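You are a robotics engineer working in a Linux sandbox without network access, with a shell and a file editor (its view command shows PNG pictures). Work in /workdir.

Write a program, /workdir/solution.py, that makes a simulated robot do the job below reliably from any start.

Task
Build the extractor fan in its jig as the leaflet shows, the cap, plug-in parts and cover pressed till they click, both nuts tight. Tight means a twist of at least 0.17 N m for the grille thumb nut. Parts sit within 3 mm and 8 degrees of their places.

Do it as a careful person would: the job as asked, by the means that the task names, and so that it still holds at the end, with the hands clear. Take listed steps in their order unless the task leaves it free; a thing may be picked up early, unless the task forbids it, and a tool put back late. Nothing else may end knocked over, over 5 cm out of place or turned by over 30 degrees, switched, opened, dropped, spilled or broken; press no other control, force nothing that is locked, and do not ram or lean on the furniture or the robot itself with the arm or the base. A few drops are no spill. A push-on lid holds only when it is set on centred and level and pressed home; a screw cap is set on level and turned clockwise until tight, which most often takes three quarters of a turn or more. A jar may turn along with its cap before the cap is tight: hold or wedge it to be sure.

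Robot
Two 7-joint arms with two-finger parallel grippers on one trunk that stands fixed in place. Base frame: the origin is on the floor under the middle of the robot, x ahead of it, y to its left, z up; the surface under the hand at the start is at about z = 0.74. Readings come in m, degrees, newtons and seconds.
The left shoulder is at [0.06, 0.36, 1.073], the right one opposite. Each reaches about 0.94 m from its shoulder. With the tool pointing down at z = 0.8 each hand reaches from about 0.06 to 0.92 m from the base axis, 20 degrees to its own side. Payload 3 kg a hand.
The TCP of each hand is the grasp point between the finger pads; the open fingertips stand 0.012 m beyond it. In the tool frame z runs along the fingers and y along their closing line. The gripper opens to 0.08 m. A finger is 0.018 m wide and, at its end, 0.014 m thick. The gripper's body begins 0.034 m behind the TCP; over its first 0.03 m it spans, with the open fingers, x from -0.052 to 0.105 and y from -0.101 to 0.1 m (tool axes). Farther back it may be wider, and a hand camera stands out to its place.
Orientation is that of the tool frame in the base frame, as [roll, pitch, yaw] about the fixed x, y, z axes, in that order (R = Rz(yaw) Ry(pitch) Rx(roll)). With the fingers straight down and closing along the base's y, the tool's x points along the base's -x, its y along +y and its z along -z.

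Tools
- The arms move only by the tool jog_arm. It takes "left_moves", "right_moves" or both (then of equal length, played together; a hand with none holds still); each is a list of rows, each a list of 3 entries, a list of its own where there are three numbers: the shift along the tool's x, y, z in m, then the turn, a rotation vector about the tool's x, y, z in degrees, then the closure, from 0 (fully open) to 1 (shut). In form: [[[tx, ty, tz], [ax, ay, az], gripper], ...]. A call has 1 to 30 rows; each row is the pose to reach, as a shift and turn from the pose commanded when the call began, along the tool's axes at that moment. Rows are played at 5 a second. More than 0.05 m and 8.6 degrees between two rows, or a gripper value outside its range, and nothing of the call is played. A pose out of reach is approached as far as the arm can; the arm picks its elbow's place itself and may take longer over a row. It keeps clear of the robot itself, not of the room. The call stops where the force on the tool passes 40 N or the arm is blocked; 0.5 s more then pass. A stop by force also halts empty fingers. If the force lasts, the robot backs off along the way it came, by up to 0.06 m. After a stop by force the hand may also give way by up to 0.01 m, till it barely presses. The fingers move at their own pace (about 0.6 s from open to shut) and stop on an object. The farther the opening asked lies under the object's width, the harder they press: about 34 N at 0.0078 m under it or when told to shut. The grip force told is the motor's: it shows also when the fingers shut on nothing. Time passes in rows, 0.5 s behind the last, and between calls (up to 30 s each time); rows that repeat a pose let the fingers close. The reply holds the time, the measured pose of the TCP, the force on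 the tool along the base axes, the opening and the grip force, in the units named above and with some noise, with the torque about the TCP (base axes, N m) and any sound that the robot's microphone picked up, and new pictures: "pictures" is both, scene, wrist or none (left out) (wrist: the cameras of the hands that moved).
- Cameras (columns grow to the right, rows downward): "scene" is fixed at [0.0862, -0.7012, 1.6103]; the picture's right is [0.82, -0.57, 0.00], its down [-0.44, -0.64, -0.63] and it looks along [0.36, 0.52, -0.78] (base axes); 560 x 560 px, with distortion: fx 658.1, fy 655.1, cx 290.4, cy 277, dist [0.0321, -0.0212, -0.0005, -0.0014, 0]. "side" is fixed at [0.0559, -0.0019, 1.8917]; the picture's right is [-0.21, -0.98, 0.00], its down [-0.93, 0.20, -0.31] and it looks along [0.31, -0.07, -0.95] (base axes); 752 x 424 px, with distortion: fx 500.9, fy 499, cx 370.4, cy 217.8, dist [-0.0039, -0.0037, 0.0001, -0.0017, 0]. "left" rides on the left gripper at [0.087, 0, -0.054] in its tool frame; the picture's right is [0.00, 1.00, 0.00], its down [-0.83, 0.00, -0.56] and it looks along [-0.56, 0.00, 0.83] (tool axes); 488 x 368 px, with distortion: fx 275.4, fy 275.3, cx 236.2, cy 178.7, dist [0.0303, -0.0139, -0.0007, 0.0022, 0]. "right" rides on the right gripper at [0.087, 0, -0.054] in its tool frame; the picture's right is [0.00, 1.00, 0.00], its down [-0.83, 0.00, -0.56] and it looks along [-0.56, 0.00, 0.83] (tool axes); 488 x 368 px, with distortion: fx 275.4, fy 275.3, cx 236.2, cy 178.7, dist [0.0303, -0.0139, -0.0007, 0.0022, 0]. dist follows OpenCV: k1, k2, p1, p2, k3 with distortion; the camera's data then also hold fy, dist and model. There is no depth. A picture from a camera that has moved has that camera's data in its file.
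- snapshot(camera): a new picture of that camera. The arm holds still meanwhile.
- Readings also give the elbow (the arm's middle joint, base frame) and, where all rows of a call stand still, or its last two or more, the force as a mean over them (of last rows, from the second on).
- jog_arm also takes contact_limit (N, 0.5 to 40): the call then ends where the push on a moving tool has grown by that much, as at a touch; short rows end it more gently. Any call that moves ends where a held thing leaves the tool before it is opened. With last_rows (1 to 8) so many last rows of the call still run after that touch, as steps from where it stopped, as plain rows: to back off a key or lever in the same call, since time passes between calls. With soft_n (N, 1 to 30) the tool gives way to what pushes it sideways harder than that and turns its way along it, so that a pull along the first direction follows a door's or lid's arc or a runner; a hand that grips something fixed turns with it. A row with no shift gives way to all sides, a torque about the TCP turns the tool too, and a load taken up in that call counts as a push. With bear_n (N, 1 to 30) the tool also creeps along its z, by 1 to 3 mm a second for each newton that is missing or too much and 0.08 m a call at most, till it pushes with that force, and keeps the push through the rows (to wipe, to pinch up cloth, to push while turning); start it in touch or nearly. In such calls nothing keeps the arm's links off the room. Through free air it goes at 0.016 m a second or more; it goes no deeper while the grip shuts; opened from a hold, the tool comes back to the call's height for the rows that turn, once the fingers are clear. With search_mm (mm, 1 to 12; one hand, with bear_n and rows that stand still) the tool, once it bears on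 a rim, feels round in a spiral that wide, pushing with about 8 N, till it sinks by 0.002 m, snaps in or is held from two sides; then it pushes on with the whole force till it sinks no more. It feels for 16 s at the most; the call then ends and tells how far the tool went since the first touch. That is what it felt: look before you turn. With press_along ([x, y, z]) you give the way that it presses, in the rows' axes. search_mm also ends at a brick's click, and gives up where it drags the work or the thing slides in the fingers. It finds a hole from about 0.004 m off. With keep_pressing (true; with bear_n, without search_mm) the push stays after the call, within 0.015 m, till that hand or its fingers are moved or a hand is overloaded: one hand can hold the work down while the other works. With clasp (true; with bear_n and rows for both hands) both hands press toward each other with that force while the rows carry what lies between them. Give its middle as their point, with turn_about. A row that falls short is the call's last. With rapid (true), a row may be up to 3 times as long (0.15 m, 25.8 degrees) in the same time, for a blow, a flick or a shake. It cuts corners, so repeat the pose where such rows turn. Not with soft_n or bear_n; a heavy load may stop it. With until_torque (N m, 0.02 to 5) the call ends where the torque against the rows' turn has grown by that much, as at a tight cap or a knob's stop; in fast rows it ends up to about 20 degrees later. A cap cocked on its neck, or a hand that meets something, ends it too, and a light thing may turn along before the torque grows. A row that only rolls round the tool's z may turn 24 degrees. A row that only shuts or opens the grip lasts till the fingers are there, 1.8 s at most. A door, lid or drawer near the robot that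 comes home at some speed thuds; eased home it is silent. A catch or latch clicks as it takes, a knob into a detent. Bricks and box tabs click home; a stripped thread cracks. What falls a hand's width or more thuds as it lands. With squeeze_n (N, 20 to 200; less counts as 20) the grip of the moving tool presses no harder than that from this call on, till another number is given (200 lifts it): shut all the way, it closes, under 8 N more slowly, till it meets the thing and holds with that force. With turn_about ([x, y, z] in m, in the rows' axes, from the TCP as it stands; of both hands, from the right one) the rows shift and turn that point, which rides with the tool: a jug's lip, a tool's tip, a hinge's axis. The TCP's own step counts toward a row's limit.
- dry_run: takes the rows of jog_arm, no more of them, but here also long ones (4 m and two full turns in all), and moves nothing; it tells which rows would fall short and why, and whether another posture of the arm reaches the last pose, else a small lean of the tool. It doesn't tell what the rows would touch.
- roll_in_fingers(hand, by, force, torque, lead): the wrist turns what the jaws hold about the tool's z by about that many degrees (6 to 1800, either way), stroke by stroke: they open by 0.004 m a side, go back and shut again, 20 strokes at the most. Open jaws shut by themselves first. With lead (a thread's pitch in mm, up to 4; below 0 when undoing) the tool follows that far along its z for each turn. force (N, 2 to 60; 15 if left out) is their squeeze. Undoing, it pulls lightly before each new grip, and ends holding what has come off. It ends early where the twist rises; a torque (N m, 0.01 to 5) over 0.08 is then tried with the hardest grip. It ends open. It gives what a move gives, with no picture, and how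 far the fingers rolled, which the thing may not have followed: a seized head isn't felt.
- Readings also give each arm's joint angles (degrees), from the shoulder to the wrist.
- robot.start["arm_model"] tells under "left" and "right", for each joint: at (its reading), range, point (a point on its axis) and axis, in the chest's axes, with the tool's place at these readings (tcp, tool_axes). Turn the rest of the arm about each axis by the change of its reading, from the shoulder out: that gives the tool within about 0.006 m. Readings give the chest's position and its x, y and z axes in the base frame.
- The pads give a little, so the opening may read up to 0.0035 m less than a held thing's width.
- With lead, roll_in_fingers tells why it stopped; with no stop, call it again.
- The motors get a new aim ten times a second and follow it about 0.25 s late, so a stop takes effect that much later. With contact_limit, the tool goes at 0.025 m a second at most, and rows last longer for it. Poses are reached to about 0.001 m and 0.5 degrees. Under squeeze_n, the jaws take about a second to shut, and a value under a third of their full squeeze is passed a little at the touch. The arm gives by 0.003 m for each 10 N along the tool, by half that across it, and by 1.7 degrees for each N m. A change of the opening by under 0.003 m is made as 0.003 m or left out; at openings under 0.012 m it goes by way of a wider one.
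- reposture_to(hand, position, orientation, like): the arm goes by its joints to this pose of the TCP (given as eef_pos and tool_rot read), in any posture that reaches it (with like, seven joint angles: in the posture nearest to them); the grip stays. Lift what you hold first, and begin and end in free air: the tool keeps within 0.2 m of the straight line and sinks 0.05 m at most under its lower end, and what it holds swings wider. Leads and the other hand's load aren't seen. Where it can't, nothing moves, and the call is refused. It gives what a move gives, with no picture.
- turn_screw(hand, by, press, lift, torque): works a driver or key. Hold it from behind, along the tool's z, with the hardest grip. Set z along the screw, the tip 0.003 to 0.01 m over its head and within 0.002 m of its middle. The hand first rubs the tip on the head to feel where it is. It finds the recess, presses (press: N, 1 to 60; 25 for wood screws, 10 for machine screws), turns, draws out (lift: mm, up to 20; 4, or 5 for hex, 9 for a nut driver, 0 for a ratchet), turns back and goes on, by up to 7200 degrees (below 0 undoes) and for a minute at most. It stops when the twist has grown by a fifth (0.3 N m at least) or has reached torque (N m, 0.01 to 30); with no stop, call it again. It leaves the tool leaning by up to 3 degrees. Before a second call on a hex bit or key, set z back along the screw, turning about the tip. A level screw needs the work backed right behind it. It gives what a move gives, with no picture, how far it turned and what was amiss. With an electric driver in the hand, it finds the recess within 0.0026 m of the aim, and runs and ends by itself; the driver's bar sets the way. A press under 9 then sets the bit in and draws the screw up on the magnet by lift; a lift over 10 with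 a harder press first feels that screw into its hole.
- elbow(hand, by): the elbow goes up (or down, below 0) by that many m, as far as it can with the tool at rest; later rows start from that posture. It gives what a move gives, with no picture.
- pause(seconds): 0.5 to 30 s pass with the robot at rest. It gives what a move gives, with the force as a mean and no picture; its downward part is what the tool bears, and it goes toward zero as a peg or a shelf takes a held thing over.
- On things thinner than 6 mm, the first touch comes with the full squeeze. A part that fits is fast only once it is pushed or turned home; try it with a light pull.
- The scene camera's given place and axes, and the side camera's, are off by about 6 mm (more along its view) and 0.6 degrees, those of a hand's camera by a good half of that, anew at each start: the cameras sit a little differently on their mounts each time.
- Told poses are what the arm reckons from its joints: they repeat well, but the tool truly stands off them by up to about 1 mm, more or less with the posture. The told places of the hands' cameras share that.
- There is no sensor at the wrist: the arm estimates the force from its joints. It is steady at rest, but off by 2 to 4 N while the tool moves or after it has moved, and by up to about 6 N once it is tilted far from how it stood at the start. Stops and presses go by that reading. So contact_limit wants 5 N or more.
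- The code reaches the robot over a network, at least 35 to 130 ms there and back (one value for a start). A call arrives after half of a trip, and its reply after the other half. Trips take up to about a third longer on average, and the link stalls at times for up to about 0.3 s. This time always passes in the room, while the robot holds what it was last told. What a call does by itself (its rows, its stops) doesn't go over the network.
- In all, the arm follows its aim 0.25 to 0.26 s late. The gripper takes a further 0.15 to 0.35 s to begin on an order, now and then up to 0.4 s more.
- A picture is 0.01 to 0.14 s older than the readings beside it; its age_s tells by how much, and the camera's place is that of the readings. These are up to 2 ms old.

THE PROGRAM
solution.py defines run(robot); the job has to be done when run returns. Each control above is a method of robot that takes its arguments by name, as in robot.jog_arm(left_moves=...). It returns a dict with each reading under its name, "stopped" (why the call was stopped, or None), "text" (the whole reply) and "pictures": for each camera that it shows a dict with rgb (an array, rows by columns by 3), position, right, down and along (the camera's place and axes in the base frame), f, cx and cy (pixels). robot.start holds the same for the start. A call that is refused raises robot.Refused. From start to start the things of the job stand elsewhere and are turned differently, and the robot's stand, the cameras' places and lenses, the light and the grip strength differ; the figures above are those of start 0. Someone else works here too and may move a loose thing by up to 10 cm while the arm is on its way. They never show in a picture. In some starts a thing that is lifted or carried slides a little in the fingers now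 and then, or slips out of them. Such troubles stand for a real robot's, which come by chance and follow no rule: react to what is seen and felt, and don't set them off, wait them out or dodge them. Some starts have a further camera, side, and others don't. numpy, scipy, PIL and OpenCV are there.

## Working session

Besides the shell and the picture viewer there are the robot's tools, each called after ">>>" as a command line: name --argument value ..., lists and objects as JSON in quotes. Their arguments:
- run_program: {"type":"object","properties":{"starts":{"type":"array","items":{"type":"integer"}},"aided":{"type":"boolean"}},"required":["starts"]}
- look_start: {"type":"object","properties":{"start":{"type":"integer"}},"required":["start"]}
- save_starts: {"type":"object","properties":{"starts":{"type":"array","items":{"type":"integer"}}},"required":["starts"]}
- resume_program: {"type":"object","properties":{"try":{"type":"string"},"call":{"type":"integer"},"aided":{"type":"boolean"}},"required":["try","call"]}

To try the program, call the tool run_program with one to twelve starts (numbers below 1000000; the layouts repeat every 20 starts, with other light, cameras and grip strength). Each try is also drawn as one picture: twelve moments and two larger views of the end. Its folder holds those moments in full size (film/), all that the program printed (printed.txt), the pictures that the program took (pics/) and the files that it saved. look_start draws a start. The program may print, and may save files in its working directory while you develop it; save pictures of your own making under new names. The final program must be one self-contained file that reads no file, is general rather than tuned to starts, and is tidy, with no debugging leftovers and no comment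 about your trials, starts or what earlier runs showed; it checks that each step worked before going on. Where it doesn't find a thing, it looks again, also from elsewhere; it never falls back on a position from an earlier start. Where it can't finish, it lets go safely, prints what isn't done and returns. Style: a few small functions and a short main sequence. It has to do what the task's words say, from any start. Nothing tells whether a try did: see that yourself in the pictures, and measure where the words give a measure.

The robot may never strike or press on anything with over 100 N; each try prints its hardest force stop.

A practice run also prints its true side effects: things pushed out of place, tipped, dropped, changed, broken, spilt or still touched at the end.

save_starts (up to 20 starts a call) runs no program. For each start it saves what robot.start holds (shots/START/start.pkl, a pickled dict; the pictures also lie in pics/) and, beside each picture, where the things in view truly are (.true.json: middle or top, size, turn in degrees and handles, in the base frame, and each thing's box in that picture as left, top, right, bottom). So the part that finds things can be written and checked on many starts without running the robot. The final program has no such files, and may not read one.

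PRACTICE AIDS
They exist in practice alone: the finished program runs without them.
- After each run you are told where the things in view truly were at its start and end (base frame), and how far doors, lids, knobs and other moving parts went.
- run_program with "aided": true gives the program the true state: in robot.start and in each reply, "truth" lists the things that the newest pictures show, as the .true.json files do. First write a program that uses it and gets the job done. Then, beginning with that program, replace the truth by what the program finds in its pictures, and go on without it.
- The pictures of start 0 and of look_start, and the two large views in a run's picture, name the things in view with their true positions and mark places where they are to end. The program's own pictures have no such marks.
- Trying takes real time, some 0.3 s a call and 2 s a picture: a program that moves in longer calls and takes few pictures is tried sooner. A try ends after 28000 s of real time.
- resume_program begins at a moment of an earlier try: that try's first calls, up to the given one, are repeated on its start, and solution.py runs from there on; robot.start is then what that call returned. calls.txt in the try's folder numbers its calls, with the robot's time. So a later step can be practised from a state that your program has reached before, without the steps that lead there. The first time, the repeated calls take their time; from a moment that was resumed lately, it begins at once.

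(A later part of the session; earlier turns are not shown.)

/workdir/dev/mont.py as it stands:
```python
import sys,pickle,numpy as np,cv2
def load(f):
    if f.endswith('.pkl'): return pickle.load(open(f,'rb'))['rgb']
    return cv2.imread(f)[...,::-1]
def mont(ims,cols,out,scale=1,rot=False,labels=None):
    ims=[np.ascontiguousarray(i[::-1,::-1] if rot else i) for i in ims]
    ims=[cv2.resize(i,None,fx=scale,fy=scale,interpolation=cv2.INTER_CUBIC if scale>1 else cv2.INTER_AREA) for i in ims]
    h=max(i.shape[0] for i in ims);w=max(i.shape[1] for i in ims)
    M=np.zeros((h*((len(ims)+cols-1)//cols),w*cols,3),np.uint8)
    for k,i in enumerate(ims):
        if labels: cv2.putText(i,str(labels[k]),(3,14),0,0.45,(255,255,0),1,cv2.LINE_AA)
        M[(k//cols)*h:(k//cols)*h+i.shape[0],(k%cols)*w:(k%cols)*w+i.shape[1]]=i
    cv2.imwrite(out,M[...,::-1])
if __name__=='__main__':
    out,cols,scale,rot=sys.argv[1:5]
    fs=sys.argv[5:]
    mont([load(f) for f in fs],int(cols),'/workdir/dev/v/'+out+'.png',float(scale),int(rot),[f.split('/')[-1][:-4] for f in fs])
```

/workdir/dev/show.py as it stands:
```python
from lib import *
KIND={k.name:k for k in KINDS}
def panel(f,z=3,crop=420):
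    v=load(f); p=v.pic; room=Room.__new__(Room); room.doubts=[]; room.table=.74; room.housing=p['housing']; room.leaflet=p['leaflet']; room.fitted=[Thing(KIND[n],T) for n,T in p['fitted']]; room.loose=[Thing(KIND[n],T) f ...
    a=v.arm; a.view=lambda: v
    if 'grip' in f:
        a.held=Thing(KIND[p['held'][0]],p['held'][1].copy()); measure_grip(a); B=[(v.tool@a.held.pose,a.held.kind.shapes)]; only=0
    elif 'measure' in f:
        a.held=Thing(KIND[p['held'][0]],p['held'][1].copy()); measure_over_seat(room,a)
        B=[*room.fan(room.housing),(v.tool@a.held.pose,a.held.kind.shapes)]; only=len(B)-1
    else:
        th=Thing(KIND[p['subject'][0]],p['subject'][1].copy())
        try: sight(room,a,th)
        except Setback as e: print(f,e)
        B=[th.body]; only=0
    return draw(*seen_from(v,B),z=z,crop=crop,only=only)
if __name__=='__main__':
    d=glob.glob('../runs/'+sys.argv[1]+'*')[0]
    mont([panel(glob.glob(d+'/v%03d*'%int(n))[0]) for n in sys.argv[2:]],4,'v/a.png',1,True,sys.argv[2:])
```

```bash
cd /workdir; cat src/e_arm.py src/f_room.py
```

```text
# ---------------------------------------------------------------- the arms

class Arm:
    def __init__(self, robot, side):
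        self.robot, self.side, self.reply = robot, side, robot.start
        self.sign = 1 if side == "left" else -1
        self.shoulder = np.add(robot.start["chest position"], robot.start["arm_model"][side]["point"][1])
        self.home = tool((0.45, 0.54 * self.sign, TABLE + 0.36))
        self.mount = np.eye(4)  # corrects the told pose of its camera
        self.aim, self.opening = self.pose, self.width  # as last commanded
        self.held = None  # a Thing, posed in the tool's frame
        self.clicked = False

    @property
    def pose(self):
        return pose(self.reply[f"{self.side}_eef_pos"], *self.reply[f"{self.side}_tool_rot"])

    @property
    def width(self):
        return self.reply[f"{self.side}_width"]

    @property
    def joints(self):
        return self.reply[f"{self.side}_joint angles"]

    @property
    def points(self):
        load = [carry(self.held.pose, self.held.kind.points)] if self.held else []
        return np.concatenate([hand_points(max(self.width, self.opening)), *load])

    def twist(self, T, near=0):
        """About how far the last joint stands from the middle of its range at that pose."""
        return near + wrap(yaw_of(T) - heading(T[:3, 3] - self.shoulder) + 45 * self.sign - near)

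    def ease(self, T):
        """1 if the pose is well within the arm's reach and the wrist's range, under 0 if outside."""
        span = carry(inv(T), self.shoulder) + [0, 0, 0.207]
        reach = np.hypot(span[2], norm(span[:2]) - 0.088)
        return min(1, (0.712 - reach) / 0.07, (reach - 0.24) / 0.1, (155 - abs(self.twist(T))) / 35)

    def path(self, goal, step=0.045, turn=8, start=None):
        """Poses on the way to the goal. They swing round the shoulder and keep the wrist in its range."""
        start, near = (self.aim, self.sign * (self.joints[6] + 45)) if start is None else (start, 0)
        a, b = start[:3, 3] - self.shoulder, goal[:3, 3] - self.shoulder
        swing, spin = heading(b) - heading(a), wrap(yaw_of(goal) - yaw_of(start))
        if abs(spin) > 15 or abs(swing) > 20:
            spin = swing + self.twist(goal) - self.twist(start, near)
        lean = rotation_vector(pose(yaw=-spin) @ goal @ inv(start))
        outward = carry(pose(yaw=-swing), b) - a
        length = np.hypot(norm(outward), np.radians(swing) * max(norm(a[:2]), norm(b[:2])))
        count = int(max(length / step, (abs(spin) + norm(lean)) / turn)) + 1
        poses = []
        for t in np.arange(1, count + 1) / count:
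            poses.append(pose(yaw=t * spin) @ nudged(start, np.r_[0, 0, 0, t * lean]))
            poses[-1][:3, 3] = self.shoulder + carry(pose(yaw=t * swing), a + t * outward)
        return poses

    def rows(self, poses):
        closure = float(np.clip(1 - self.opening / 0.08, 0, 1))
        steps = [inv(self.aim) @ T for T in poses]
        return {f"{self.side}_moves": [[T[:3, 3].round(6).tolist(), rotation_vector(T).round(4).tolist(), closure] for T in steps]}

    def reaches(self, goals):
        """Asks the robot whether the hand gets to each goal in turn, by way of points over them."""
        poses = []
        for goal in goals:
            over = shift(z=max(TABLE + 0.14 - goal[2, 3], 0.04)) @ goal
            poses += [*self.path(over, 0.12, 35, poses[-1] if poses else None), goal, over]
        try:
            return "every row is in reach" in self.robot.dry_run(**self.rows(poses))["text"]
        except self.robot.Refused:
            return False

    def untangle(self):
        """Where the hand is, in free air, takes up the posture that the arm had at the start."""
        with suppress(self.robot.Refused):
            self.take_in(self.robot.reposture_to(hand=self.side, like=list(self.robot.start[f"{self.side}_joint angles"]),
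                                                 position=list(self.reply[f"{self.side}_eef_pos"]), orientation=list(self.reply[f"{self.side}_tool_rot"])))
            self.aim = self.pose

    def take_in(self, reply):
        """Keeps a reply's readings. True if its call ran to the end."""
        self.reply = reply
        self.clicked |= any(line.startswith("heard") and "snap" in line for line in reply["text"].splitlines())
        if "now the measured one" in reply["text"]:
            self.aim = self.pose
        if self.held and (self.width < 0.5 * min(self.held.kind.grip[1] * MM, *self.held.kind.size) or "left the tool" in reply["text"]):
            name, self.held = self.held.kind.name, None
            raise Setback(f"the {name} slipped out of the fingers")
        return not reply["stopped"]

    def play(self, poses, **options):
        for k in range(0, len(poses), 20):
            reply = self.robot.jog_arm(**self.rows(poses[k:k + 20]), **options)
            self.aim = poses[k:k + 20][-1]
            if not self.take_in(reply):
                return False
        return True

    def go(self, goal, step=0.045):
        """Moves through free air. Any gap between aim and hand that has crept in is worked off."""
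        if not self.play(self.path(goal, step)):
            self.aim = self.pose
            raise Setback(f"the {self.side} hand was stopped on its way")
        miss = np.r_[(self.pose - goal)[:3, 3], rotation_vector(self.pose @ inv(goal))]
        self.aim = nudged(goal, miss * (0.25 if norm(miss[:3]) < 2 * MM and norm(miss[3:]) < 1.5 else 1))
        if norm(miss[:3]) > 0.02 or norm(miss[3:]) > 6:
            raise Setback(f"the {self.side} hand fell short")

    def level_aim(self):
        """After a touch or a push, the command lies at the hand's height."""
        self.aim = shift(z=(self.pose - self.aim)[2, 3]) @ self.aim

    def feel(self, goal, step=0.004):
        """Moves slowly down to the goal. True if it touched something on the way."""
        touched = not self.play(self.path(goal, step), contact_limit=6)
        if touched:
            self.level_aim()
        return touched

    def stay(self, rows, **options):
        return self.play([self.aim] * rows, **options)

    def bear(self, force):
        """Pushes down with that force until the hand sinks no more."""
        for _ in range(5):
            before = self.pose[2, 3]
            self.stay(8, bear_n=force)
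            if before - self.pose[2, 3] < 0.5 * MM:
                break

    def ease_off(self):
        self.stay(8, bear_n=1)
        self.level_aim()

    def shove(self):
        """Pushes down slowly, up to the arm's own force stop."""
        self.ease_off()
        self.play(self.path(shift(z=-0.02) @ self.aim, 0.002))

    def set_fingers(self, opening):
        self.opening = opening
        self.stay(3)

    def view(self):
        self.stay(1, pictures="wrist")
        return View(self.reply["pictures"][self.side], self)


# ---------------------------------------------------------------- what is known of the room

MARGINS = MM * np.array([3, 6, 10, 16])

HOVER = 0.045  # from so far over a grasp the hand has a near look

# An arm, the hand's pose at the table, its opening there, any poses that it must reach next, and what else speaks for it.
Plan = namedtuple("Plan", "arm at opening then bonus", defaults=[(), 0])


class Room:
    def __init__(self, robot):
        self.arms = [Arm(robot, "right"), Arm(robot, "left")]
        self.housing = self.table = self.leaflet = self.extent = None
        self.loose, self.clutter = [], []
        self.doubts, self.tried = [], []  # Things that a near look did not bear out; Plans that came to nothing
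        self.fitted = []  # Things, posed in the housing's frame

    def fan(self, T):
        """The bodies of the fan as far as it is built, with its housing at T."""
        parts = [(T @ thing.pose, unseen(thing.kind.shapes) if thing.pose[2, 3] < 0 else thing.kind.shapes) for thing in self.fitted]
        return [(T, HOUSING), *parts, (T, STUD_TIPS)]

    def fixtures(self):
        return [(self.housing, JIG), *self.fan(self.housing), (self.leaflet, LEAFLET)]

    def features(self, view, *things):
        """The view's features where neither jig nor leaflet fill it, and where those things should be."""
        features = view.features()
        fixed, spared = (np.any([view.mask(*body) for body in bodies], 0) for bodies in (self.fixtures(), [thing.body for thing in things]))
        features[fixed & ~spared] = np.nan
        return features

    def relief(self, without=None):
        """The height of what stands at each place of the table's map; zero where it is bare."""
        if self.leaflet is None:
            return np.full(GRID.shape[:2], TABLE + 0.27, "f4")
        bodies = self.fixtures() + [thing.body for thing in self.loose if thing is not without]
        solids = [carry(T, shape.points) for T, shapes in bodies for shape in shapes] + self.clutter
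        relief = np.zeros(GRID.shape[:2], "f4")
        for points in sorted(solids, key=lambda p: p[:, 2].max()):
            paint(relief, points, points[:, 2].max())
        return relief

    def space(self, relief):
        """How much room there is round each place: tall things want most, the table's edge least."""
        return CELL * np.minimum.reduce([cv2.distanceTransform(np.uint8(free), cv2.DIST_L2, 5) + lead / CELL for free, lead in (
            (relief == 0, 0.03), (relief < self.table + 0.05, 0), (self.extent, 0.04))])

    def judge(self, without=None, sweep=(0, 0, 0)):
        """A function that rates plans by the arm's ease and by the room left to the hand, all along
        its sweep, and to its camera's view. It gives 0 for a plan that won't do."""
        relief = self.relief(without)
        steps = np.linspace((0, 0), sweep[:2], int(norm(sweep) / 0.004) + 1) / CELL
        relief = np.max([np.roll(relief, -step.round().astype(int), (1, 0)) for step in steps], 0)
        floors = np.array([np.maximum(grown(relief, margin / CELL) + margin, self.table + 0.5 * MM) for margin in MARGINS])

        def rate(plan):
            ease = min(plan.arm.ease(T) for T in (plan.at, *plan.then))
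            if ease <= 0 or any(plan.arm is old.arm and alike(plan.at, old.at) for old in self.tried):
                return 0
            line_of_sight = np.linspace(plan.at[:3, 3], carry(plan.at, LENS) + [0, 0, HOVER], 16)[3:]
            room = np.mean(overlap(floors, np.r_[carry(plan.at, hand_points(round(plan.opening, 3))), line_of_sight]) < 0)
            return room and min(ease, room) + 0.1 * (ease + room)

        return rate

    def choose(self, plans, without=None, sweep=(0, 0, 0)):
        """The best of the plans that the robot says it can reach, if any will do."""
        rated = [(rating + plan.bonus, plan) for rating, plan in zip(map(self.judge(without, sweep), plans), plans) if rating]
        for _, plan in sorted(rated, key=lambda r: -r[0])[:30]:
            self.make_way(plan.arm)
            if abs(plan.arm.joints[2]) > 50 and not plan.arm.held:
                self.park(plan.arm)
            if plan.arm.reaches([plan.at, *plan.then]):
                return plan
        return None

    def free_spots(self, arm, count=60):
        """Places on the table with much room round them, within the arm's reach and not far from its hand."""
        spots = GRID[::12, ::12].reshape(-1, 2)
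        far = norm(spots - arm.shoulder[:2], axis=1)
        worth = np.minimum(value_at(self.space(self.relief()), spots), 0.13) - 0.1 * norm(spots - arm.pose[:2, 3], axis=1)
        return spots[np.argsort(-worth + (far < 0.45) + (far > 0.66))[:count]]

    def route(self, arm, goal):
        """Takes the hand up, over all that lies between, and down to the goal."""
        floor = np.maximum(grown(self.relief(), MARGINS[-1] / CELL), TABLE + 0.025) + 0.02
        start, points = arm.aim, arm.points
        height = max(T[2, 3] + overlap(floor, carry(T, points)) for T in [start, *arm.path(goal, 0.01, 5)])
        for T in (start, goal):
            corner = shift(z=max(height - T[2, 3], 0)) @ T
            if not np.allclose(corner, start):
                arm.go(corner)
        if height > goal[2, 3]:
            arm.go(goal)

    def park(self, arm):
        if norm(arm.pose[:3, 3] - arm.home[:3, 3]) > 0.03:
            self.route(arm, arm.home)
            if abs(arm.joints[2]) > 25:
                arm.untangle()

    def make_way(self, arm):
        self.park(self.arms[arm is self.arms[0]])

    def travel(self, arm, goal):
        self.make_way(arm)
        self.route(arm, goal)


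def overlap(floor, points):
    """How far the points must rise to clear a map of heights, or each of several."""
    return (value_at(floor, points) - points[:, 2]).max(-1)
```

```bash
cd /workdir; cat src/g_looking.py src/h_handling.py
```

```text
# ---------------------------------------------------------------- looking

def look_over(room, arm):
    """Views of the arm's half of the table, from all round."""
    views = []
    if abs(arm.joints[2]) > 50:
        room.make_way(arm)
        room.park(arm)
    for x, y, yaw in ((0.36, 0.10, 0), (0.36, 0.38, 0), (0.56, 0.46, 90), (0.78, 0.38, 179), (0.78, 0.10, 179)):
        room.travel(arm, tool((x, arm.sign * y, TABLE + 0.41), -arm.sign * yaw, 18) @ shift(*-LENS))
        views.append(arm.view())
    return views


def look_round_housing(room, arm):
    """Near views of the housing, from the sides where the hand has room."""
    views = []
    for distance, yaw, pitch in ((0.22, 170, 30), (0.2, 135, 0), (0.2, 90, -15), (0.2, 45, 0), (0.2, 0, 0), (0.2, -50, 0)):
        T = tool(room.housing[:3, 3], -arm.sign * yaw, pitch) @ shift(*-LENS - distance * np.array([-0.56, 0, 0.83]))
        if room.choose([Plan(arm, T, 0.08)]):
            room.travel(arm, T)
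            views.append(arm.view())
    return views


def calibrate(room, arm, views):
    """Fits the housing's pose and the mount of the arm's camera to several views at once."""
    x, hits = fit_outlines(lambda x: [seen_from(view, [(nudged(room.housing, x), HOUSING)], x[6:]) for view in views],
                           [0.004, 0.004, 0.0007, 0, 0, 2, 0.003, 0.003, 0.007, 0.3, 0.3, 0.3], (14, 10, 7, 5, 3, 2, 2))
    if hits[0] < 0.6:
        raise Setback("the housing was not made out")
    room.housing, arm.mount = nudged(room.housing, x), arm.mount @ nudged(np.eye(4), x[6:])
    room.table = (room.housing[2, 3] - PLATE + TABLE) / 2


def footprints(room, views):
    """Maps the table's extent and the leaflet. Returns the other patches that stand on the table."""
    solid, room.extent = carve(views, [view.features() for view in views], room.table + 9 * MM)
    covered = np.zeros(solid.shape, "u1")
    for shape in JIG:
        paint(covered, carry(room.housing, shape.points), 1)
    room.leaflet = spot_leaflet(patches(solid & (grown(covered, 3) == 0))[0])
    for shape in LEAFLET:
        paint(covered, carry(room.leaflet, shape.points), 1)
    return patches(solid & (grown(covered, 3) == 0))


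def take_stock(room, views):
    """Names what lies on the table; whatever else stands there is kept clear of."""
    wanted = [kind for kind in KINDS for _ in kind.seats][len(room.fitted):]
    found = footprints(room, views)
    room.loose, others = name_parts(found, wanted, views, [room.features(view) for view in views], room.table, room.doubts)
    room.clutter = [np.c_[patch, np.full(len(patch), room.table + 0.03)] for patch in others if len(patch) > 40]


def survey(room):
    take_stock(room, [view for arm in room.arms for view in look_over(room, arm)])


def first_survey(room):
    views = [view for arm in room.arms for view in look_over(room, arm)]
    room.housing = spot_housing(views)
    for arm in room.arms:
        calibrate(room, arm, [view for view in views if view.arm is arm])
    footprints(room, views)
    for arm in room.arms[::-1]:
        calibrate(room, arm, look_round_housing(room, arm))
    take_stock(room, views)


def sight(room, arm, thing):
    """Measures a thing on the table from near by, and checks which way up it rests. Returns the view."""
    view, kind = arm.view(), thing.kind
    seen = [view], [room.features(view, thing)]

    def fitted(guess, handicap=0):
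        x, hits = fit_outlines(lambda x: [seen_from(view, [(nudged(guess.pose, x), kind.shapes)])],
                               [0.001, 0.001, 0, 0, 0, 3 * bool(kind.period or not guess.upright)], (5, 3, 2, 2))
        guess = Thing(kind, nudged(guess.pose, x))
        return hits[0] + max(likeness(guess, *seen), 0.15) - handicap, guess

    near, score = settled(thing, *seen)
    fits = [fitted(thing), fitted(near)]
    if score < 0.65:
        fits += [fitted(best_guess(kind, attitude, near.middle, room.table, *seen)[0], 0.1) for attitude in attitudes(kind)]
    if kind in (MOTOR, CAP, CAPACITOR, NUT):
        over = rolled(max(fits, key=lambda fit: fit[0])[1], 180)
        fits += [fitted(over, 0.1), fitted(settled(over, *seen)[0], 0.1)]
    score, best = max(fits, key=lambda fit: fit[0])
    if score < 0.9:
        room.doubts.append(thing)
        raise Setback(f"the {kind.name} is not where it was")
    thing.pose = best.pose
    return view


def measure_held(arm, view, spread, axis, offsets):
    """Fits the pose of the part between the fingers, from several offsets (mm) along one of the tool's axes."""
    held = arm.held
    x, _ = best_fit(lambda x: [seen_from(view, [(view.tool @ nudged(np.eye(4), x) @ held.pose, held.kind.shapes)])],
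                    [*spread, 2 * bool(held.kind.period)], [np.eye(6)[axis] * offset * MM for offset in offsets])
    held.pose = nudged(np.eye(4), x) @ held.pose


def measure_grip(arm):
    """Measures how the part sits between the fingers while it still stands on the table."""
    measure_held(arm, arm.view(), [0.001, 0.0003, 0, 0, 0], 0, (0, 3, -3, 6, -6))


def measure_over_seat(room, arm):
    """Measures the part in the fingers, which may have slid down, and the housing under it in one picture."""
    view = arm.view()
    measure_held(arm, view, [0.0003, 0.0002, 0.002, 0.2, 1], 2, (0, 3, 6, -3))
    part = view.tool @ arm.held.pose, unseen(arm.held.kind.shapes)
    x, _ = fit_outlines(lambda x: [seen_from(view, [*room.fan(nudged(room.housing, x)), part])], [0.001, 0.001, 0.0003, 0, 0, 0.5])
    room.housing = nudged(room.housing, x)


# ---------------------------------------------------------------- handling parts on the table

SLACK = 10 * MM  # by so much the fingers open wider than the part that they go round


def fitting_plans(room, thing, seat):
    """Grasps from straight above with which an upright thing can go to its seat."""
    height, width = MM * np.array(thing.kind.grip)
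    return [Plan(arm, thing.pose @ tool((0, 0, height), turn), width + SLACK, [room.housing @ seat @ tool((0, 0, height), spin)], -0.02 * rank)
            for (rank, spin), arm, turn in product(enumerate(thing.kind.spins), room.arms, range(0, 360, 15))
            if not thing.kind.period or (spin - turn) % thing.kind.period == 0]


def span(thing, T):
    """The width of as much of the thing as stands between fingers at T."""
    points = carry(thing.pose, thing.kind.points)
    between = points[:, 2] >= min(T[2, 3] - 12 * MM, points[:, 2].max())
    return np.ptp(carry(inv(T), points[between])[:, 1])


def tipping_plans(room, thing):
    """Grasps that lean toward the top end of a thing, so that the hand can swing it a quarter turn up."""
    top = thing.pose[:3, 2]
    lying = abs(top[2]) < 0.5
    lead = 21 * MM if lying and thing.kind.size[2] > 0.02 else 16.5 * MM
    plans = []
    for end in [top] if lying else [sign * thing.pose[:3, axis] for sign in (1, -1) for axis in (0, 1)]:
        foot = thing.middle - end * np.ptp(carry(thing.pose, thing.kind.points) @ end) / 2
        T = tool([*(foot + lead * end)[:2], max(room.table + 16.5 * MM, foot[2] + 5 * MM)], heading(-end), -30)
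        plans += [Plan(arm, T, span(thing, T) + SLACK) for arm in room.arms]
    return plans


def shifting_plans(room, thing, cramped):
    """Grasps with which the thing can be carried elsewhere as it lies. Cramped ones may be askew, high or off its middle."""
    kind = thing.kind
    tips = room.table + MM * (kind.grip[0] - 12 if thing.upright else 2.5)
    yaw = heading(thing.pose[:, 0 if abs(thing.pose[2, 2]) > 0.5 else 2])
    square = 90 if kind.lettered or kind is COVER else 15 if abs(thing.pose[2, 2]) > 0.5 else 180
    variants = product((0, -8, 8, -16, 16, -24, 24), (0, 3 * MM), (0, -4 * MM, 4 * MM)) if cramped else [(0, 0, 0)]
    plans = []
    for (skew, rise, aside), pitch, turn in product(variants, (0, 10, -10, 20, -20, 30, -30, 45), range(0, 360, square)):
        if square > 15 or not skew:
            T = tool(thing.middle, yaw + turn + skew, pitch) @ shift(x=aside, z=-5 * MM)
            T[2, 3] += tips + rise - carry(T, box(18, 0, 12))[:, 2].min()
            bonus = -abs(pitch) / 600 - abs(skew) / 100 - 20 * (rise + abs(aside))
            plans += [Plan(arm, T, span(thing, T) + SLACK, (), bonus) for arm in room.arms if span(thing, T) < 0.06]
    return plans


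def sliding_plan(room, thing):
    """A way to draw a flat thing by its top, with shut fingers, to where there is more room."""
    points, relief = carry(thing.pose, thing.kind.points), room.relief(thing)
    space, taken = room.space(relief), grown(relief, 1) > 0
    moves = [carry(pose(yaw=yaw), [length, 0, 0]) for yaw in range(0, 360, 15) for length in (0.03, 0.06, 0.1, 0.14)]
    moves = [m for m in moves if not taken[paint(np.zeros(taken.shape, "u1"), np.r_[points, points + m], 1) > 0].any()]
    top = [*thing.middle[:2], points[:, 2].max() + 12 * MM]
    for move in sorted(moves, key=lambda m: -value_at(space, thing.middle + m))[:30 * (np.ptp(points, axis=0).argmin() == 2)]:
        plans = [Plan(arm, tool(top, yaw, pitch), 0, [tool(top + move, yaw, pitch)], -abs(pitch) / 30)
                 for pitch, yaw, arm in product((0, 10, -10), range(0, 360, 10), room.arms)]
        plan = room.choose(plans, thing, move)
        if plan:
            return plan
    return None


def approach(room, plan, thing):
    """Hovers over the planned grasp and measures the thing. Returns the grasp as it now lies, and the view."""
    grip = inv(thing.pose) @ plan.at
    plan.arm.opening = plan.opening
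    room.tried.append(plan)
    room.travel(plan.arm, shift(z=HOVER) @ plan.at)
    view = sight(room, plan.arm, thing)
    return thing.pose @ grip, view


def take(room, arm, thing, grasp):
    """Goes down to the grasp from over it and shuts the fingers on the thing."""
    width = span(thing, grasp)
    arm.go(shift(z=0.025) @ grasp)
    if arm.feel(grasp, 0.005):
        raise Setback(f"the hand met something on its way to the {thing.kind.name}")
    arm.set_fingers(0)
    if not min(width, *thing.kind.size) - 4 * MM < arm.width < width + 4 * MM:
        arm.set_fingers(width + SLACK)
        raise Setback(f"the fingers missed the {thing.kind.name}")
    arm.held = Thing(thing.kind, inv(arm.pose) @ thing.pose)
    arm.held.pose[1, 3] -= arm.held.middle[1]
    room.loose.remove(thing)
    room.tried.clear()
    measure_grip(arm)


def let_go(arm, slack=SLACK):
    arm.held = None
    arm.set_fingers(arm.width + slack)


def set_down(room, arm, pitch, ways=()):
    """Puts the held thing on a free spot, with the hand pitched so. Returns it as it then rests.

    If it is still to be tipped, the spot should leave room for that, whichever of the ways it proves to lie.
    """
    held, rate, plans = arm.held, room.judge(), []
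    for (rank, spot), yaw in product(enumerate(room.free_spots(arm)), range(0, 360, 30)):
        thing = resting(held.kind, tool(yaw=yaw, pitch=pitch) @ held.pose, spot, room.table)
        plan = Plan(arm, thing.pose @ inv(held.pose), arm.width + SLACK)
        if rate(plan):
            prospects = [max(map(rate, tipping_plans(room, rolled(lie_flat(room, thing), way)))) for way in ways]
            plans.append(plan._replace(bonus=np.mean(np.sqrt(prospects or [0])) * 3 - rank / 600))
    plan = room.choose(plans)
    if not plan:
        raise Stuck(f"there is no room to put the {held.kind.name} down")
    room.travel(arm, shift(z=0.015) @ plan.at)
    arm.feel(shift(z=-5 * MM) @ plan.at, 0.002)
    thing = lie_flat(room, Thing(held.kind, arm.pose @ held.pose))
    let_go(arm)
    arm.go(shift(z=0.03) @ arm.aim @ shift(z=-0.015), 0.015)
    room.loose.append(thing)
    return thing


def lie_flat(room, thing):
    """The thing as it comes to rest from a slight tilt."""
    up = max((sign * thing.pose[:3, axis] for sign in (1, -1) for axis in range(3)), key=lambda v: v[2])
    level = nudged(thing.pose, np.r_[0, 0, 0, np.cross(up, [0, 0, 1]) * np.degrees(1)])
    return resting(thing.kind, level, Thing(thing.kind, level).middle, room.table)


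def slide(plan, thing, touch):
    """Bears lightly on the thing's top and draws it over the table."""
    arm, move = plan.arm, (plan.then[0] - plan.at)[:3, 3]
    arm.go(shift(z=0.01) @ touch)
    arm.feel(shift(z=-4 * MM) @ touch, 0.003)
    arm.play(arm.path(shift(*move) @ arm.aim, 0.007), bear_n=8, press_along=(-arm.aim[2, :3]).tolist())
    arm.ease_off()
    thing.pose = shift(*(arm.pose - touch)[:2, 3]) @ thing.pose
    arm.go(shift(z=0.03) @ arm.aim, 0.015)


def upset(plan, grasp):
    """True if the near look has changed the grasp so much that it must be planned anew."""
    return norm(rotation_vector(grasp @ inv(plan.at))) > 15 or norm((grasp - plan.at)[:3, 3]) > 0.012


def move_aside(room, thing, ways):
    """Carries or draws the thing, as it lies, to where there is more room. Returns it as it then rests."""
    plan = (room.choose(shifting_plans(room, thing, False), thing) or room.choose(shifting_plans(room, thing, True), thing)
            or sliding_plan(room, thing))
    if not plan:
        raise Setback(f"no hand gets at the {thing.kind.name}")
    grasp, _ = approach(room, plan, thing)
    if upset(plan, grasp):
        return thing
    if not plan.opening:
        slide(plan, thing, grasp)
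        return thing
    take(room, plan.arm, thing, grasp)
    return set_down(room, plan.arm, pitch_of(plan.at), [way for way in ways if not rolled(thing, way).upright])


def fetch(room, thing, seat):
    """Gets the thing upright into a hand. Returns that arm and the thing's pose once fitted, in the housing's frame."""
    kind = thing.kind
    every_way = list(range(0, 360, 90 if kind.size[1] > 0.02 else 180)) if kind.lettered else [0]
    ways = every_way  # turns about its x that may bring its lettered end to its top
    for _ in range(14):
        for way in sorted(ways, key=lambda way: rolled(thing, way).pose[2, 2] < -0.5):
            trial = rolled(thing, way)
            plan = room.choose(fitting_plans(room, trial, seat) if trial.upright else tipping_plans(room, trial), thing)
            if plan:
                break
        else:
            thing = move_aside(room, thing, ways)
            continue
        thing.pose, ways = trial.pose, [(other - way) % 360 for other in ways]
        grasp, view = approach(room, plan, thing)
        if upset(plan, grasp):
            ways = every_way
        elif kind.lettered and thing.pose[2, 2] > -0.5 and not lettering(view, thing) > 4:
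            ways = [other for other in ways if other] or every_way
        else:
            take(room, plan.arm, thing, grasp)
            if thing.upright:
                return plan.arm, inv(room.housing) @ plan.then[0] @ inv(grasp) @ thing.pose
            thing, ways = set_down(room, plan.arm, 52, [0] * (thing.pose[2, 2] < -0.5)), every_way
    raise Setback(f"the {kind.name} could not be stood upright")
```

```bash
cd /workdir; cat src/i_fitting.py; cat dev/wrap.py
```

```text
# ---------------------------------------------------------------- fitting parts

def set_in(room, arm, fitted):
    """Lowers the held part into its seat and pushes it in."""
    kind = arm.held.kind

    def goal(height):
        return shift(z=height * MM) @ room.housing @ fitted @ inv(arm.held.pose)

    def is_in():
        gap = (arm.pose - goal(0))[2, 3] / MM
        return arm.clicked or gap < (1.5 if kind.clicks else kind.entry - 5)

    room.travel(arm, goal(kind.entry + 12))
    for attempt in range(3):
        measure_over_seat(room, arm)
        arm.go(goal(kind.entry + 5), 0.004)
        arm.clicked = False
        arm.feel(goal(-4), 0.003)
        arm.bear(kind.push)
        if not is_in() and attempt:
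            arm.ease_off()
            arm.stay(3, bear_n=max(kind.push, 10), search_mm=4)
            arm.ease_off()
            arm.aim = arm.pose
        if not is_in() and kind.clicks:
            arm.shove()
        went_in = is_in()
        arm.ease_off()
        if went_in:
            return
        arm.go(goal(kind.entry + 12), 0.005)
    raise Setback(f"the {kind.name} would not go in")


def press_home(room, arm, thing):
    """Presses on a part's top with the fingertips, and gauges its height with them."""
    kind = thing.kind
    touch = tool(carry(room.housing @ thing.pose, [0, 0, kind.size[2] + 12 * MM]), yaw_of(arm.aim))
    arm.go(shift(z=max(touch[2, 3] + 0.012 - arm.aim[2, 3], 0.02)) @ arm.aim, 0.015)
    arm.set_fingers(kind.bore * MM)
    if arm.width > (kind.bore + 3) * MM:
        raise Stuck(f"the {kind.name} stands far too high")
    arm.go(shift(z=0.01) @ touch, 0.015)
    arm.feel(shift(z=-4 * MM) @ touch, 0.003)
    arm.bear(kind.push)
    if kind.push > 20 and ((arm.pose - touch)[2, 3] > 1.5 * MM or kind.clicks and not arm.clicked):
        arm.shove()
    gap = (arm.pose - touch)[2, 3]
    arm.ease_off()
    arm.go(shift(z=0.02) @ touch, 0.015)
    if abs(gap) > 2 * MM:
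        raise Stuck(f"the {kind.name} is {gap / MM:.0f} mm off its height")


def tighten(arm):
    """Screws the nut down. Where the fingers slip on it first, the torque asked for is eased."""
    arm.held = None
    for torque in (0.25, 0.25, 0.25, 0.22, 0.2, 0.185):
        arm.take_in(arm.robot.roll_in_fingers(hand=arm.side, by=1800, force=15, torque=torque, lead=1.0))
        arm.aim, arm.opening = arm.pose, arm.width
        if "torque asked for" in str(arm.reply["stopped"]):
            return
    raise Stuck("a thumb nut did not come tight")


def fit_part(room, kind, seat):
    near = [thing for thing in room.loose if thing.kind is kind]
    if not near:
        raise Setback(f"the {kind.name} was not found")
    arm, fitted = fetch(room, min(near, key=lambda thing: norm(thing.middle - (room.housing @ seat)[:3, 3])), seat)
    set_in(room, arm, fitted)
    if kind is NUT:
        tighten(arm)
    else:
        let_go(arm, 5 * MM if kind.lettered else 8 * MM)
    thing = Thing(kind, fitted)
    press_home(room, arm, thing)
    room.fitted.append(thing)


def free_hands(room):
    """Puts down whatever a hand still holds."""
    for arm in room.arms:
        if arm.held:
            set_down(room, arm, pitch_of(arm.aim))


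def persist(room, step, *arguments):
    """Does a step. After a setback it frees the hands, looks the table over and tries again."""
    for attempt in range(6):
        try:
            if attempt and step is not first_survey:
                free_hands(room)
                survey(room)
            return step(room, *arguments)
        except Setback as setback:
            print(f"Trying again: {setback}.")
            last = setback
    raise Stuck(last)


def run(robot):
    room = Room(robot)
    steps = [(kind, seat) for kind in KINDS for seat in kind.seats]
    try:
        persist(room, first_survey)
        for kind, seat in steps:
            persist(room, fit_part, kind, seat)
    except (Stuck, robot.Refused) as reason:
        print(f"Stopped: {reason}. Not fitted: {', '.join(kind.name for kind, _ in steps[len(room.fitted):])}.")
        with suppress(Setback, Stuck):
            free_hands(room)
    for arm in room.arms:
        with suppress(Setback):
            room.park(arm)


# ======== development wrapper (logging only) ========
import sys as _sys, pickle as _pickle, time as _time, traceback as _tb
_LOG = open('log.txt', 'w')
np.set_printoptions(precision=2, suppress=True, linewidth=250)
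_S = {'n': 0, 'truth': None, 'clock': 0, 'like': []}
_NAMES = {'motor': 'fan motor', 'impeller': 'fan impeller', 'spacer': 'grille spacer', 'grille': 'fan grille', 'thumb nut': 'grille thumb nut'}
def log(*a): print('%6.1f' % _S['clock'], *a, file=_LOG); _LOG.flush()
def _extra(r):
    skip = ('left_', 'right_', 'chest', 'clock', 'truth', 'pictures', 'left joints', 'right joints', 'stops so far')
    return ' | '.join(l for l in r['text'].split('\n') if not l.startswith(skip))[:260]
def _who():
    f, names = _sys._getframe(2), []
    while f:
        n = f.f_code.co_name
        if not n.startswith(('_', '<')) and n not in ('play', 'run', 'persist', 'fit_part', 'travel'): names.append(n)
        f = f.f_back
    return '<'.join(names[:3])
_take_in = Arm.take_in
def _ti(self, reply):
    _S['clock'] = reply['clock']; s = self.side
    if 'truth' in reply and reply.get('pictures'): _S['truth'] = reply['truth']
    log('   .', s[0], '%-28s' % _who(), np.round(np.array(reply[s + '_eef_pos']) * 1000, 1), reply[s + '_tool_rot'], 'w%.1f' % (reply[s + '_width'] * 1000), 'F', reply[s + '_ft_force'], 'miss', np.round((np.array(reply[s + '_eef_pos']) - self.aim[:3, 3]) * 1000, 1), 'q', np.round(reply[s + '_joint angles']).astype(int), _extra(reply))
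    return _take_in(self, reply)
Arm.take_in = _ti
_view = Arm.view
def _v(self):
    v = _view(self); _S['n'] += 1; room = _S['room']
    d = dict(self.reply['pictures'][self.side], tcp=v.tool[:3, 3], R=v.tool[:3, :3], width=self.width, side=self.side, truth=self.reply.get('truth'), mount=self.mount,
             housing=room.housing, leaflet=room.leaflet, held=self.held and (self.held.kind.name, self.held.pose.copy()),
             loose=[(t.kind.name, t.pose.copy()) for t in room.loose], fitted=[(t.kind.name, t.pose) for t in room.fitted], subject=_S.get('subject'))
    _pickle.dump(d, open('v%03d_%s.pkl' % (_S['n'], _sys._getframe(1).f_code.co_name), 'wb'))
    return v
Arm.view = _v
_reaches = Arm.reaches
def _r(self, goals):
    dr = self.robot.dry_run; _S['dry'] = 'refused'
    def spy(**k):
        r = dr(**k); _S['dry'] = r['text'][:200].replace('\n', ' | '); return r
    self.robot.dry_run = spy
    try: ok = _reaches(self, goals)
    finally: self.robot.dry_run = dr
    goal = goals[0]
    if not ok: log('DRY no', self.side, goal[:3, 3] * 1000, 'twist %.0f pitch %.0f ease %.2f' % (self.twist(goal), np.degrees(np.arcsin(goal[2, 0])), self.ease(goal)), _S['dry'])
    return ok
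Arm.reaches = _r
def _err(thing, T=None):
    c = [t for t in _S['truth'] or [] if t['name'] == _NAMES.get(thing.kind.name, thing.kind.name)]
    if not c: return ''
    m = Thing(thing.kind, thing.pose if T is None else T @ thing.pose).middle
    t = min(c, key=lambda t: norm(m - t['centre']))
    return 'err %s yaw %s tilt %s' % (np.round((m - t['centre']) * 1000, 1), t['yaw'], t['tilt'])
_fo = fit_outlines
def fit_outlines(scenes, spread, *a):
    x, hits = _fo(scenes, spread, *a); _S['fit'] = (x * np.tile([1e3, 1e3, 1e3, 1, 1, 1], len(x) // 6), np.round(hits, 2)); _S.get('fits', []).append(round(hits[0], 2)); return x, hits
_settled = settled
def settled(*a):
    r = _settled(*a); _S['like'].append(round(r[1], 2)); return r
_sight = sight
def sight(room, arm, thing):
    _S['fits'] = []; _S['like'] = []; before = thing.middle; _S['subject'] = (thing.kind.name, thing.pose.copy())
    try: return _sight(room, arm, thing)
    finally: log('SIGHT v%03d' % _S['n'], thing.kind.name, 'like', np.array(_S['like']), 'hits', np.array(_S['fits']), 'up %.0f' % thing.pose[2, 2], 'moved', (thing.middle - before)[:2] * 1000, _err(thing))
_bf = best_fit
def best_fit(*a):
    x, h = _bf(*a); _S['best'] = (x * np.tile([1e3, 1e3, 1e3, 1, 1, 1], len(x) // 6), round(h, 2)); return x, h
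_mos = measure_over_seat
def measure_over_seat(room, arm):
    r = _mos(room, arm); x, h = _S['best']
    log('HAND v%03d' % _S['n'], arm.held.kind.name, 'housing', _S['fit'][0][[0, 1, 2, 5]], 'held', x, 'hits', _S['fit'][1][0], h, _err(arm.held, arm.pose)); return r
_mg = measure_grip
def measure_grip(arm):
    r = _mg(arm); x, h = _S['best']
    log('GRIP v%03d' % _S['n'], arm.held.kind.name, x[[0, 1, 5]], 'hit', h, _err(arm.held, arm.pose)); return r
_let = lettering
def lettering(view, thing):
    r = _let(view, thing); log('LETTER v%03d' % _S['n'], thing.kind.name, 'up %.0f' % thing.pose[2, 2], '%.3f' % r); return r
_cal = calibrate
def calibrate(room, arm, views):
    try: _cal(room, arm, views)
    finally: log('CAL', arm.side, len(views), _S['fit'], room.housing[:3, 3] * 1000)
_ts = take_stock
def take_stock(room, views):
    _ts(room, views); log('STOCK', len(room.loose), 'clutter', [np.round(c.mean(0)[:2], 2).tolist() for c in room.clutter], [(t.kind.name, *np.round(t.middle[:2], 3).tolist(), int(t.upright)) for t in room.loose])
_choose = Room.choose
def _c(self, plans, *a):
    p = _choose(self, plans, *a)
    log('PLAN', _sys._getframe(1).f_code.co_name, len(plans), p and '%s %s twist %.0f pitch %.0f ease %.2f' % (p.arm.side, p.at[:3, 3] * 1000, p.arm.twist(p.at), np.degrees(np.arcsin(p.at[2, 0])), p.arm.ease(p.at)), p and 'bonus %.2f' % p.bonus, '' if not p or not p.then else 'then ease %.2f twist %.0f' % (p.arm.ease(p.then[0]), p.arm.twist(p.then[0])))
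    return p
Room.choose = _c
_fp = fit_part
def fit_part(room, kind, seat):
    log('PART', kind.name)
    try: _fp(room, kind, seat)
    except (Setback, Stuck) as e: log('SETBACK', type(e).__name__, e); raise
_ph = press_home
def press_home(room, arm, thing, *a):
    try: return _ph(room, arm, thing, *a)
    finally: log('HOME', thing.kind.name, 'clicked', arm.clicked)
_init = Room.__init__
def _i(self, robot): _init(self, robot); _S['room'] = self
Room.__init__ = _i
_run = run
def run(robot):
    try: _run(robot)
    except Exception: log('CRASH', _tb.format_exc()); raise
    log('END', len(_S['room'].fitted))
```

```bash
cd /workdir; cat dev/d12.py; cat dev/d14.py; ls dev; ls shots; ls shots/16 shots/16/pics 2>/dev/null
```

```text
from lib import *
import multiprocessing as mp
cv2.setNumThreads(1)
start=pickle.load(open('../shots/0/start.pkl','rb'))
def one(d):
    t0=time.time()
    for a in ARMS.values(): a.mount=np.eye(4)
    V=[load(f) for f in sorted(glob.glob(d+'/S_*.pkl'))]; T=truths(V)
    room=Room(types.SimpleNamespace(start=start)); room.housing=spot_housing(V)
    for a in ARMS.values(): calibrate(room,a,[v for v in V if v.arm is a])
    for a in ARMS.values(): calibrate(room,a,[load(f) for f in sorted(glob.glob(d+f'/C_{a.side}*.pkl'))])
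    take_stock(room,V); out=[]
    for th in room.loose:
        c=min([t for t in T if t['name']==tname(th.kind)],key=lambda t:norm(th.middle[:2]-t['centre'][:2])); err=norm(th.middle[:2]-c['centre'][:2])*1e3
        ey=abs(wrap(heading(th.pose[:,1])-c['yaw'],90)) if th.kind.period and th.kind is not GRILLE else abs(wrap(heading(th.pose[:,0])-c['yaw']+45,90)) if th.kind is GRILLE else 0
        if err>4 or th.upright==th.kind.lettered or ey>8: out.append('!!%s err %.0f yaw %.0f up %d'%(th.kind.name,err,ey,th.upright))
    n=len(room.loose)
    Arm.reaches=lambda s,g:True; Room.make_way=lambda s,a:None; Room.park=lambda s,a:None
    for kind in KINDS:
        for seat in kind.seats:
            th=[t for t in room.loose if t.kind is kind][0]
            if th.upright: r=[room.choose(fitting_plans(room,th,seat),th)]
            else: r=[room.choose(tipping_plans(room,rolled(th,w)),th) for w in (0,180)]
            if not all(r):
                try: p=room.choose(shifting_plans(room,th,False),th) or room.choose(shifting_plans(room,th,True),th) or sliding_plan(room,th)
                except Setback: p=None
                out.append('%s:%s'%(kind.name.split()[0],p and '%s p%.0f %s'%('b%.2f'%(p.bonus+abs(pitch_of(p.at))/600) if p.opening else 'SLIDE %s'%((p.then[0]-p.at)[:2,3]*1e3).round(),pitch_of(p.at),p.arm.side[0])))
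            room.loose.remove(th); room.fitted.append(Thing(kind,seat))
    return '%s %.0fs n%d %s'%(d[17:],time.time()-t0,n,out)
if __name__=='__main__':
    with mp.Pool(2) as p:
        for r in p.imap(one,sorted(glob.glob('../runs/01[67]_start*'))): print(r)
from show import *
import multiprocessing as mp, lib
cv2.setNumThreads(1)
G=sight.__globals__
def one(f):
    v=load(f); p=v.pic; room=Room.__new__(Room); room.doubts=[]; room.table=.74; room.housing=p['housing']; room.leaflet=p['leaflet']; room.fitted=[Thing(KIND[n],T) for n,T in p['fitted']]
    a=v.arm; a.view=lambda: v
    th=Thing(KIND[p['subject'][0]],p['subject'][1].copy()); th.pose=resting(th.kind,th.pose,th.middle,.74).pose; up0=th.pose[2,2]
    H=[];L=[]
    fo=G['fit_outlines']
    def spy(sc,*a):
        x,h=fo(sc,*a); H.append(h[0]); B=sc(x)[0][1][0][0]; L.append(likeness(Thing(th.kind,v.camera@B),[v],[F])); return x,h
    F=room.features(v,th); G['fit_outlines']=spy
    try: sight(room,a,th); ok=True
    except Setback: ok=False
    G['fit_outlines']=fo
    c=[t for t in p['truth'] or [] if t['name']==tname(th.kind)]
    t=min(c,key=lambda t:norm(th.middle-t['centre'])) if c else None
    err=norm((th.middle-t['centre'])[:2])*1e3 if t else -1
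    return dict(f=f[8:26],kind=th.kind.name,ok=ok,err=err,H=np.array(H),L=np.array(L),up0=up0,up=th.pose[2,2],tilt=t and t['tilt'],let=lettering(v,th) if th.kind.lettered and abs(pitch_of(v.tool)+30*(abs(th.pose[2,2])<.5))<3 else -1)
if __name__=='__main__':
    fs=[f for a in sys.argv[1:] for f in sorted(glob.glob('../runs/%s*/v*sight.pkl'%a))]
    with mp.Pool(2) as p: R=p.map(one,fs)
    pickle.dump(R,open('v/sights.pkl','wb'))
    for r in R:
        S=r['H']+np.maximum(r['L'],.15)
        flip=r['kind'] in ('motor','shaft cap','capacitor','thumb nut')
        margin=S[:-2].max()-S[-2:].max() if flip else 1
        if not r['ok'] or r['err']>3 or S.max()<1.2 or abs(r['up']-r['up0'])>.5 or margin<.15: print(r['f'],r['kind'],r['ok'],'err %.1f'%r['err'],r['H'],r['L'],'up %.0f>%.0f'%(r['up0'],r['up']),r['tilt'],'margin %.2f'%margin)
    print(len(R),np.sort([r['let'] for r in R if r['let']>=0 and r['ok']]).round(1))
aid.py
base.py
cam.py
crop.py
d1.py
d10.py
d11.py
d12.py
d13.py
d14.py
d2.py
d3.py
d3b.py
d4.py
d5.py
d6.py
d7.py
d8.py
d9.py
e1.py
e10.py
e11.py
e12.py
e2.py
e3.py
e4.py
e5.py
e6.py
e7.py
e8.py
e9.py
ed.py
fit.py
g1.py
g2.py
lib.py
mont.py
s1.py
s2.py
show.py
truth.py
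v
wrap.py
x1.py
0
1
10
11
12
13
14
15
16
17
18
19
2
3
4
5
6
7
8
9
shots/16:
pics
start.pkl

shots/16/pics:
000_left.json
000_left.png
000_left.true.json
000_right.json
000_right.png
000_right.true.json
000_scene.json
000_scene.png
000_scene.true.json
000_side.json
000_side.png
000_side.true.json
```

```bash
cd /workdir; cat dev/lib.py dev/show.py dev/d8.py dev/crop.py dev/ed.py; ls -d runs/01[67]*; ls runs/01?_start16
```

```text
import sys,pickle,glob,types,time
for f in sorted(glob.glob('/workdir/src/[a-y]_*.py')): exec(compile(open(f).read(),f,'exec'))
from mont import mont
np.set_printoptions(precision=2,suppress=True,linewidth=220)
ARMS={s:types.SimpleNamespace(mount=np.eye(4),side=s) for s in ('left','right')}
def load(f):
    p=pickle.load(open(f,'rb')); a=ARMS[p['side']]; a.pose=shift(*p['tcp']); a.pose[:3,:3]=p['R']; a.width=p['width']
    if 'mount' in p: a.mount=p['mount']
    v=View(p,a); v.pic=p; v.name=f; return v
def draw(view,bodies,z=3,crop=None,only=None):
    im=cv2.resize((255*(view.pic['rgb']/255.)**.65).astype('u1'),None,fx=z,fy=z,interpolation=cv2.INTER_CUBIC)
    m=outline_marks(view,bodies); at=mark_pixels(view,bodies,m); e,w=nearest_edges(view,at,m,2)
    for u,q,s in zip(at,e,w):
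        cv2.circle(im,tuple(int(round(c)) for c in (u+.5)*z-.5),1 if z>2 else 0,(0,255,0) if norm(u-q)<1.2 and s>.2 else (255,0,0),-1)
    if crop:
        if only is not None: at=at[m[:,0]==only]
        c=((at.min(0)+at.max(0))/2*z).astype(int); im=cv2.getRectSubPix(im,(crop,crop),(float(c[0]),float(c[1])))
    return im
NAMES={'motor':'fan motor','impeller':'fan impeller','spacer':'grille spacer','grille':'fan grille','thumb nut':'grille thumb nut'}
def tname(k): return NAMES.get(k.name,k.name)
def truths(V):
    T={}
    for v in V:
        for t in v.pic['truth']: T[(t['name'],tuple(np.round(t['centre'],2)))]=t
    return list(T.values())
from lib import *
KIND={k.name:k for k in KINDS}
def panel(f,z=3,crop=420):
    v=load(f); p=v.pic; room=Room.__new__(Room); room.doubts=[]; room.table=.74; room.housing=p['housing']; room.leaflet=p['leaflet']; room.fitted=[Thing(KIND[n],T) for n,T in p['fitted']]; room.loose=[Thing(KIND[n],T) for n,T in p['loose']]
    a=v.arm; a.view=lambda: v
    if 'grip' in f:
        a.held=Thing(KIND[p['held'][0]],p['held'][1].copy()); measure_grip(a); B=[(v.tool@a.held.pose,a.held.kind.shapes)]; only=0
    elif 'measure' in f:
        a.held=Thing(KIND[p['held'][0]],p['held'][1].copy()); measure_over_seat(room,a)
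        B=[*room.fan(room.housing),(v.tool@a.held.pose,a.held.kind.shapes)]; only=len(B)-1
    else:
        th=Thing(KIND[p['subject'][0]],p['subject'][1].copy())
        try: sight(room,a,th)
        except Setback as e: print(f,e)
        B=[th.body]; only=0
    return draw(*seen_from(v,B),z=z,crop=crop,only=only)
if __name__=='__main__':
    d=glob.glob('../runs/'+sys.argv[1]+'*')[0]
    mont([panel(glob.glob(d+'/v%03d*'%int(n))[0]) for n in sys.argv[2:]],4,'v/a.png',1,True,sys.argv[2:])
from show import *
d=glob.glob('../runs/'+sys.argv[1]+'*')[0]
mont([panel(glob.glob(d+'/v%03d*'%int(n))[0],z=2,crop=None) for n in sys.argv[2:]],2,'v/a.png',1,True,sys.argv[2:])
from show import *
def crop(run,n,size=110,z=3):
    v=load(glob.glob('../runs/%s/v%03d*'%(run,int(n)))[0]); p=v.pic
    n,T=p['subject'] if 'sight' in v.name else (p['held'][0],v.tool@p['held'][1])
    c=v.pixels(Thing(KIND[n],T).middle)
    return cv2.resize(cv2.getRectSubPix((255*(p['rgb']/255.)**.7).astype('u1'),(size,size),tuple(map(float,c))),None,fx=z,fy=z,interpolation=cv2.INTER_CUBIC)
if __name__=='__main__':
    size=int(sys.argv[1]); A=[a.split(':') for a in sys.argv[2:]]
    mont([crop(glob.glob('../runs/%s*%s'%(a[0],a[1]))[0][8:],a[2],size,300/size) for a in A],6,'v/a.png',1,True,[':'.join(a[1:]) for a in A])
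import os
os.chdir('/workdir')
def sub(p,old,new):
    s=open(p).read(); assert old in s,(p,old); open(p,'w').write(s.replace(old,new))
def between(p,a,b,new):
    s=open(p).read(); i=s.index(a); j=s.index(b,i) if b else len(s); open(p,'w').write(s[:i]+new+s[j:])
runs/016_start0
runs/016_start21
runs/016_start22
runs/016_start23
runs/016_start24
runs/016_start25
runs/016_start26
runs/016_start27
runs/016_start28
runs/016_start29
runs/017_start10
runs/017_start11
runs/017_start12
runs/017_start13
runs/017_start14
runs/017_start15
runs/017_start16
runs/017_start17
runs/017_start18
runs/017_start19
C_left_0.pkl
C_left_1.pkl
C_left_2.pkl
C_left_3.pkl
C_left_4.pkl
C_left_5.pkl
C_right_0.pkl
C_right_1.pkl
C_right_2.pkl
C_right_3.pkl
C_right_4.pkl
C_right_5.pkl
S_left_0.pkl
S_left_1.pkl
S_left_2.pkl
S_left_3.pkl
S_left_4.pkl
S_right_0.pkl
S_right_1.pkl
S_right_2.pkl
S_right_3.pkl
S_right_4.pkl
calls.txt
film
film.png
log.txt
pics
printed.txt
solution.py
```

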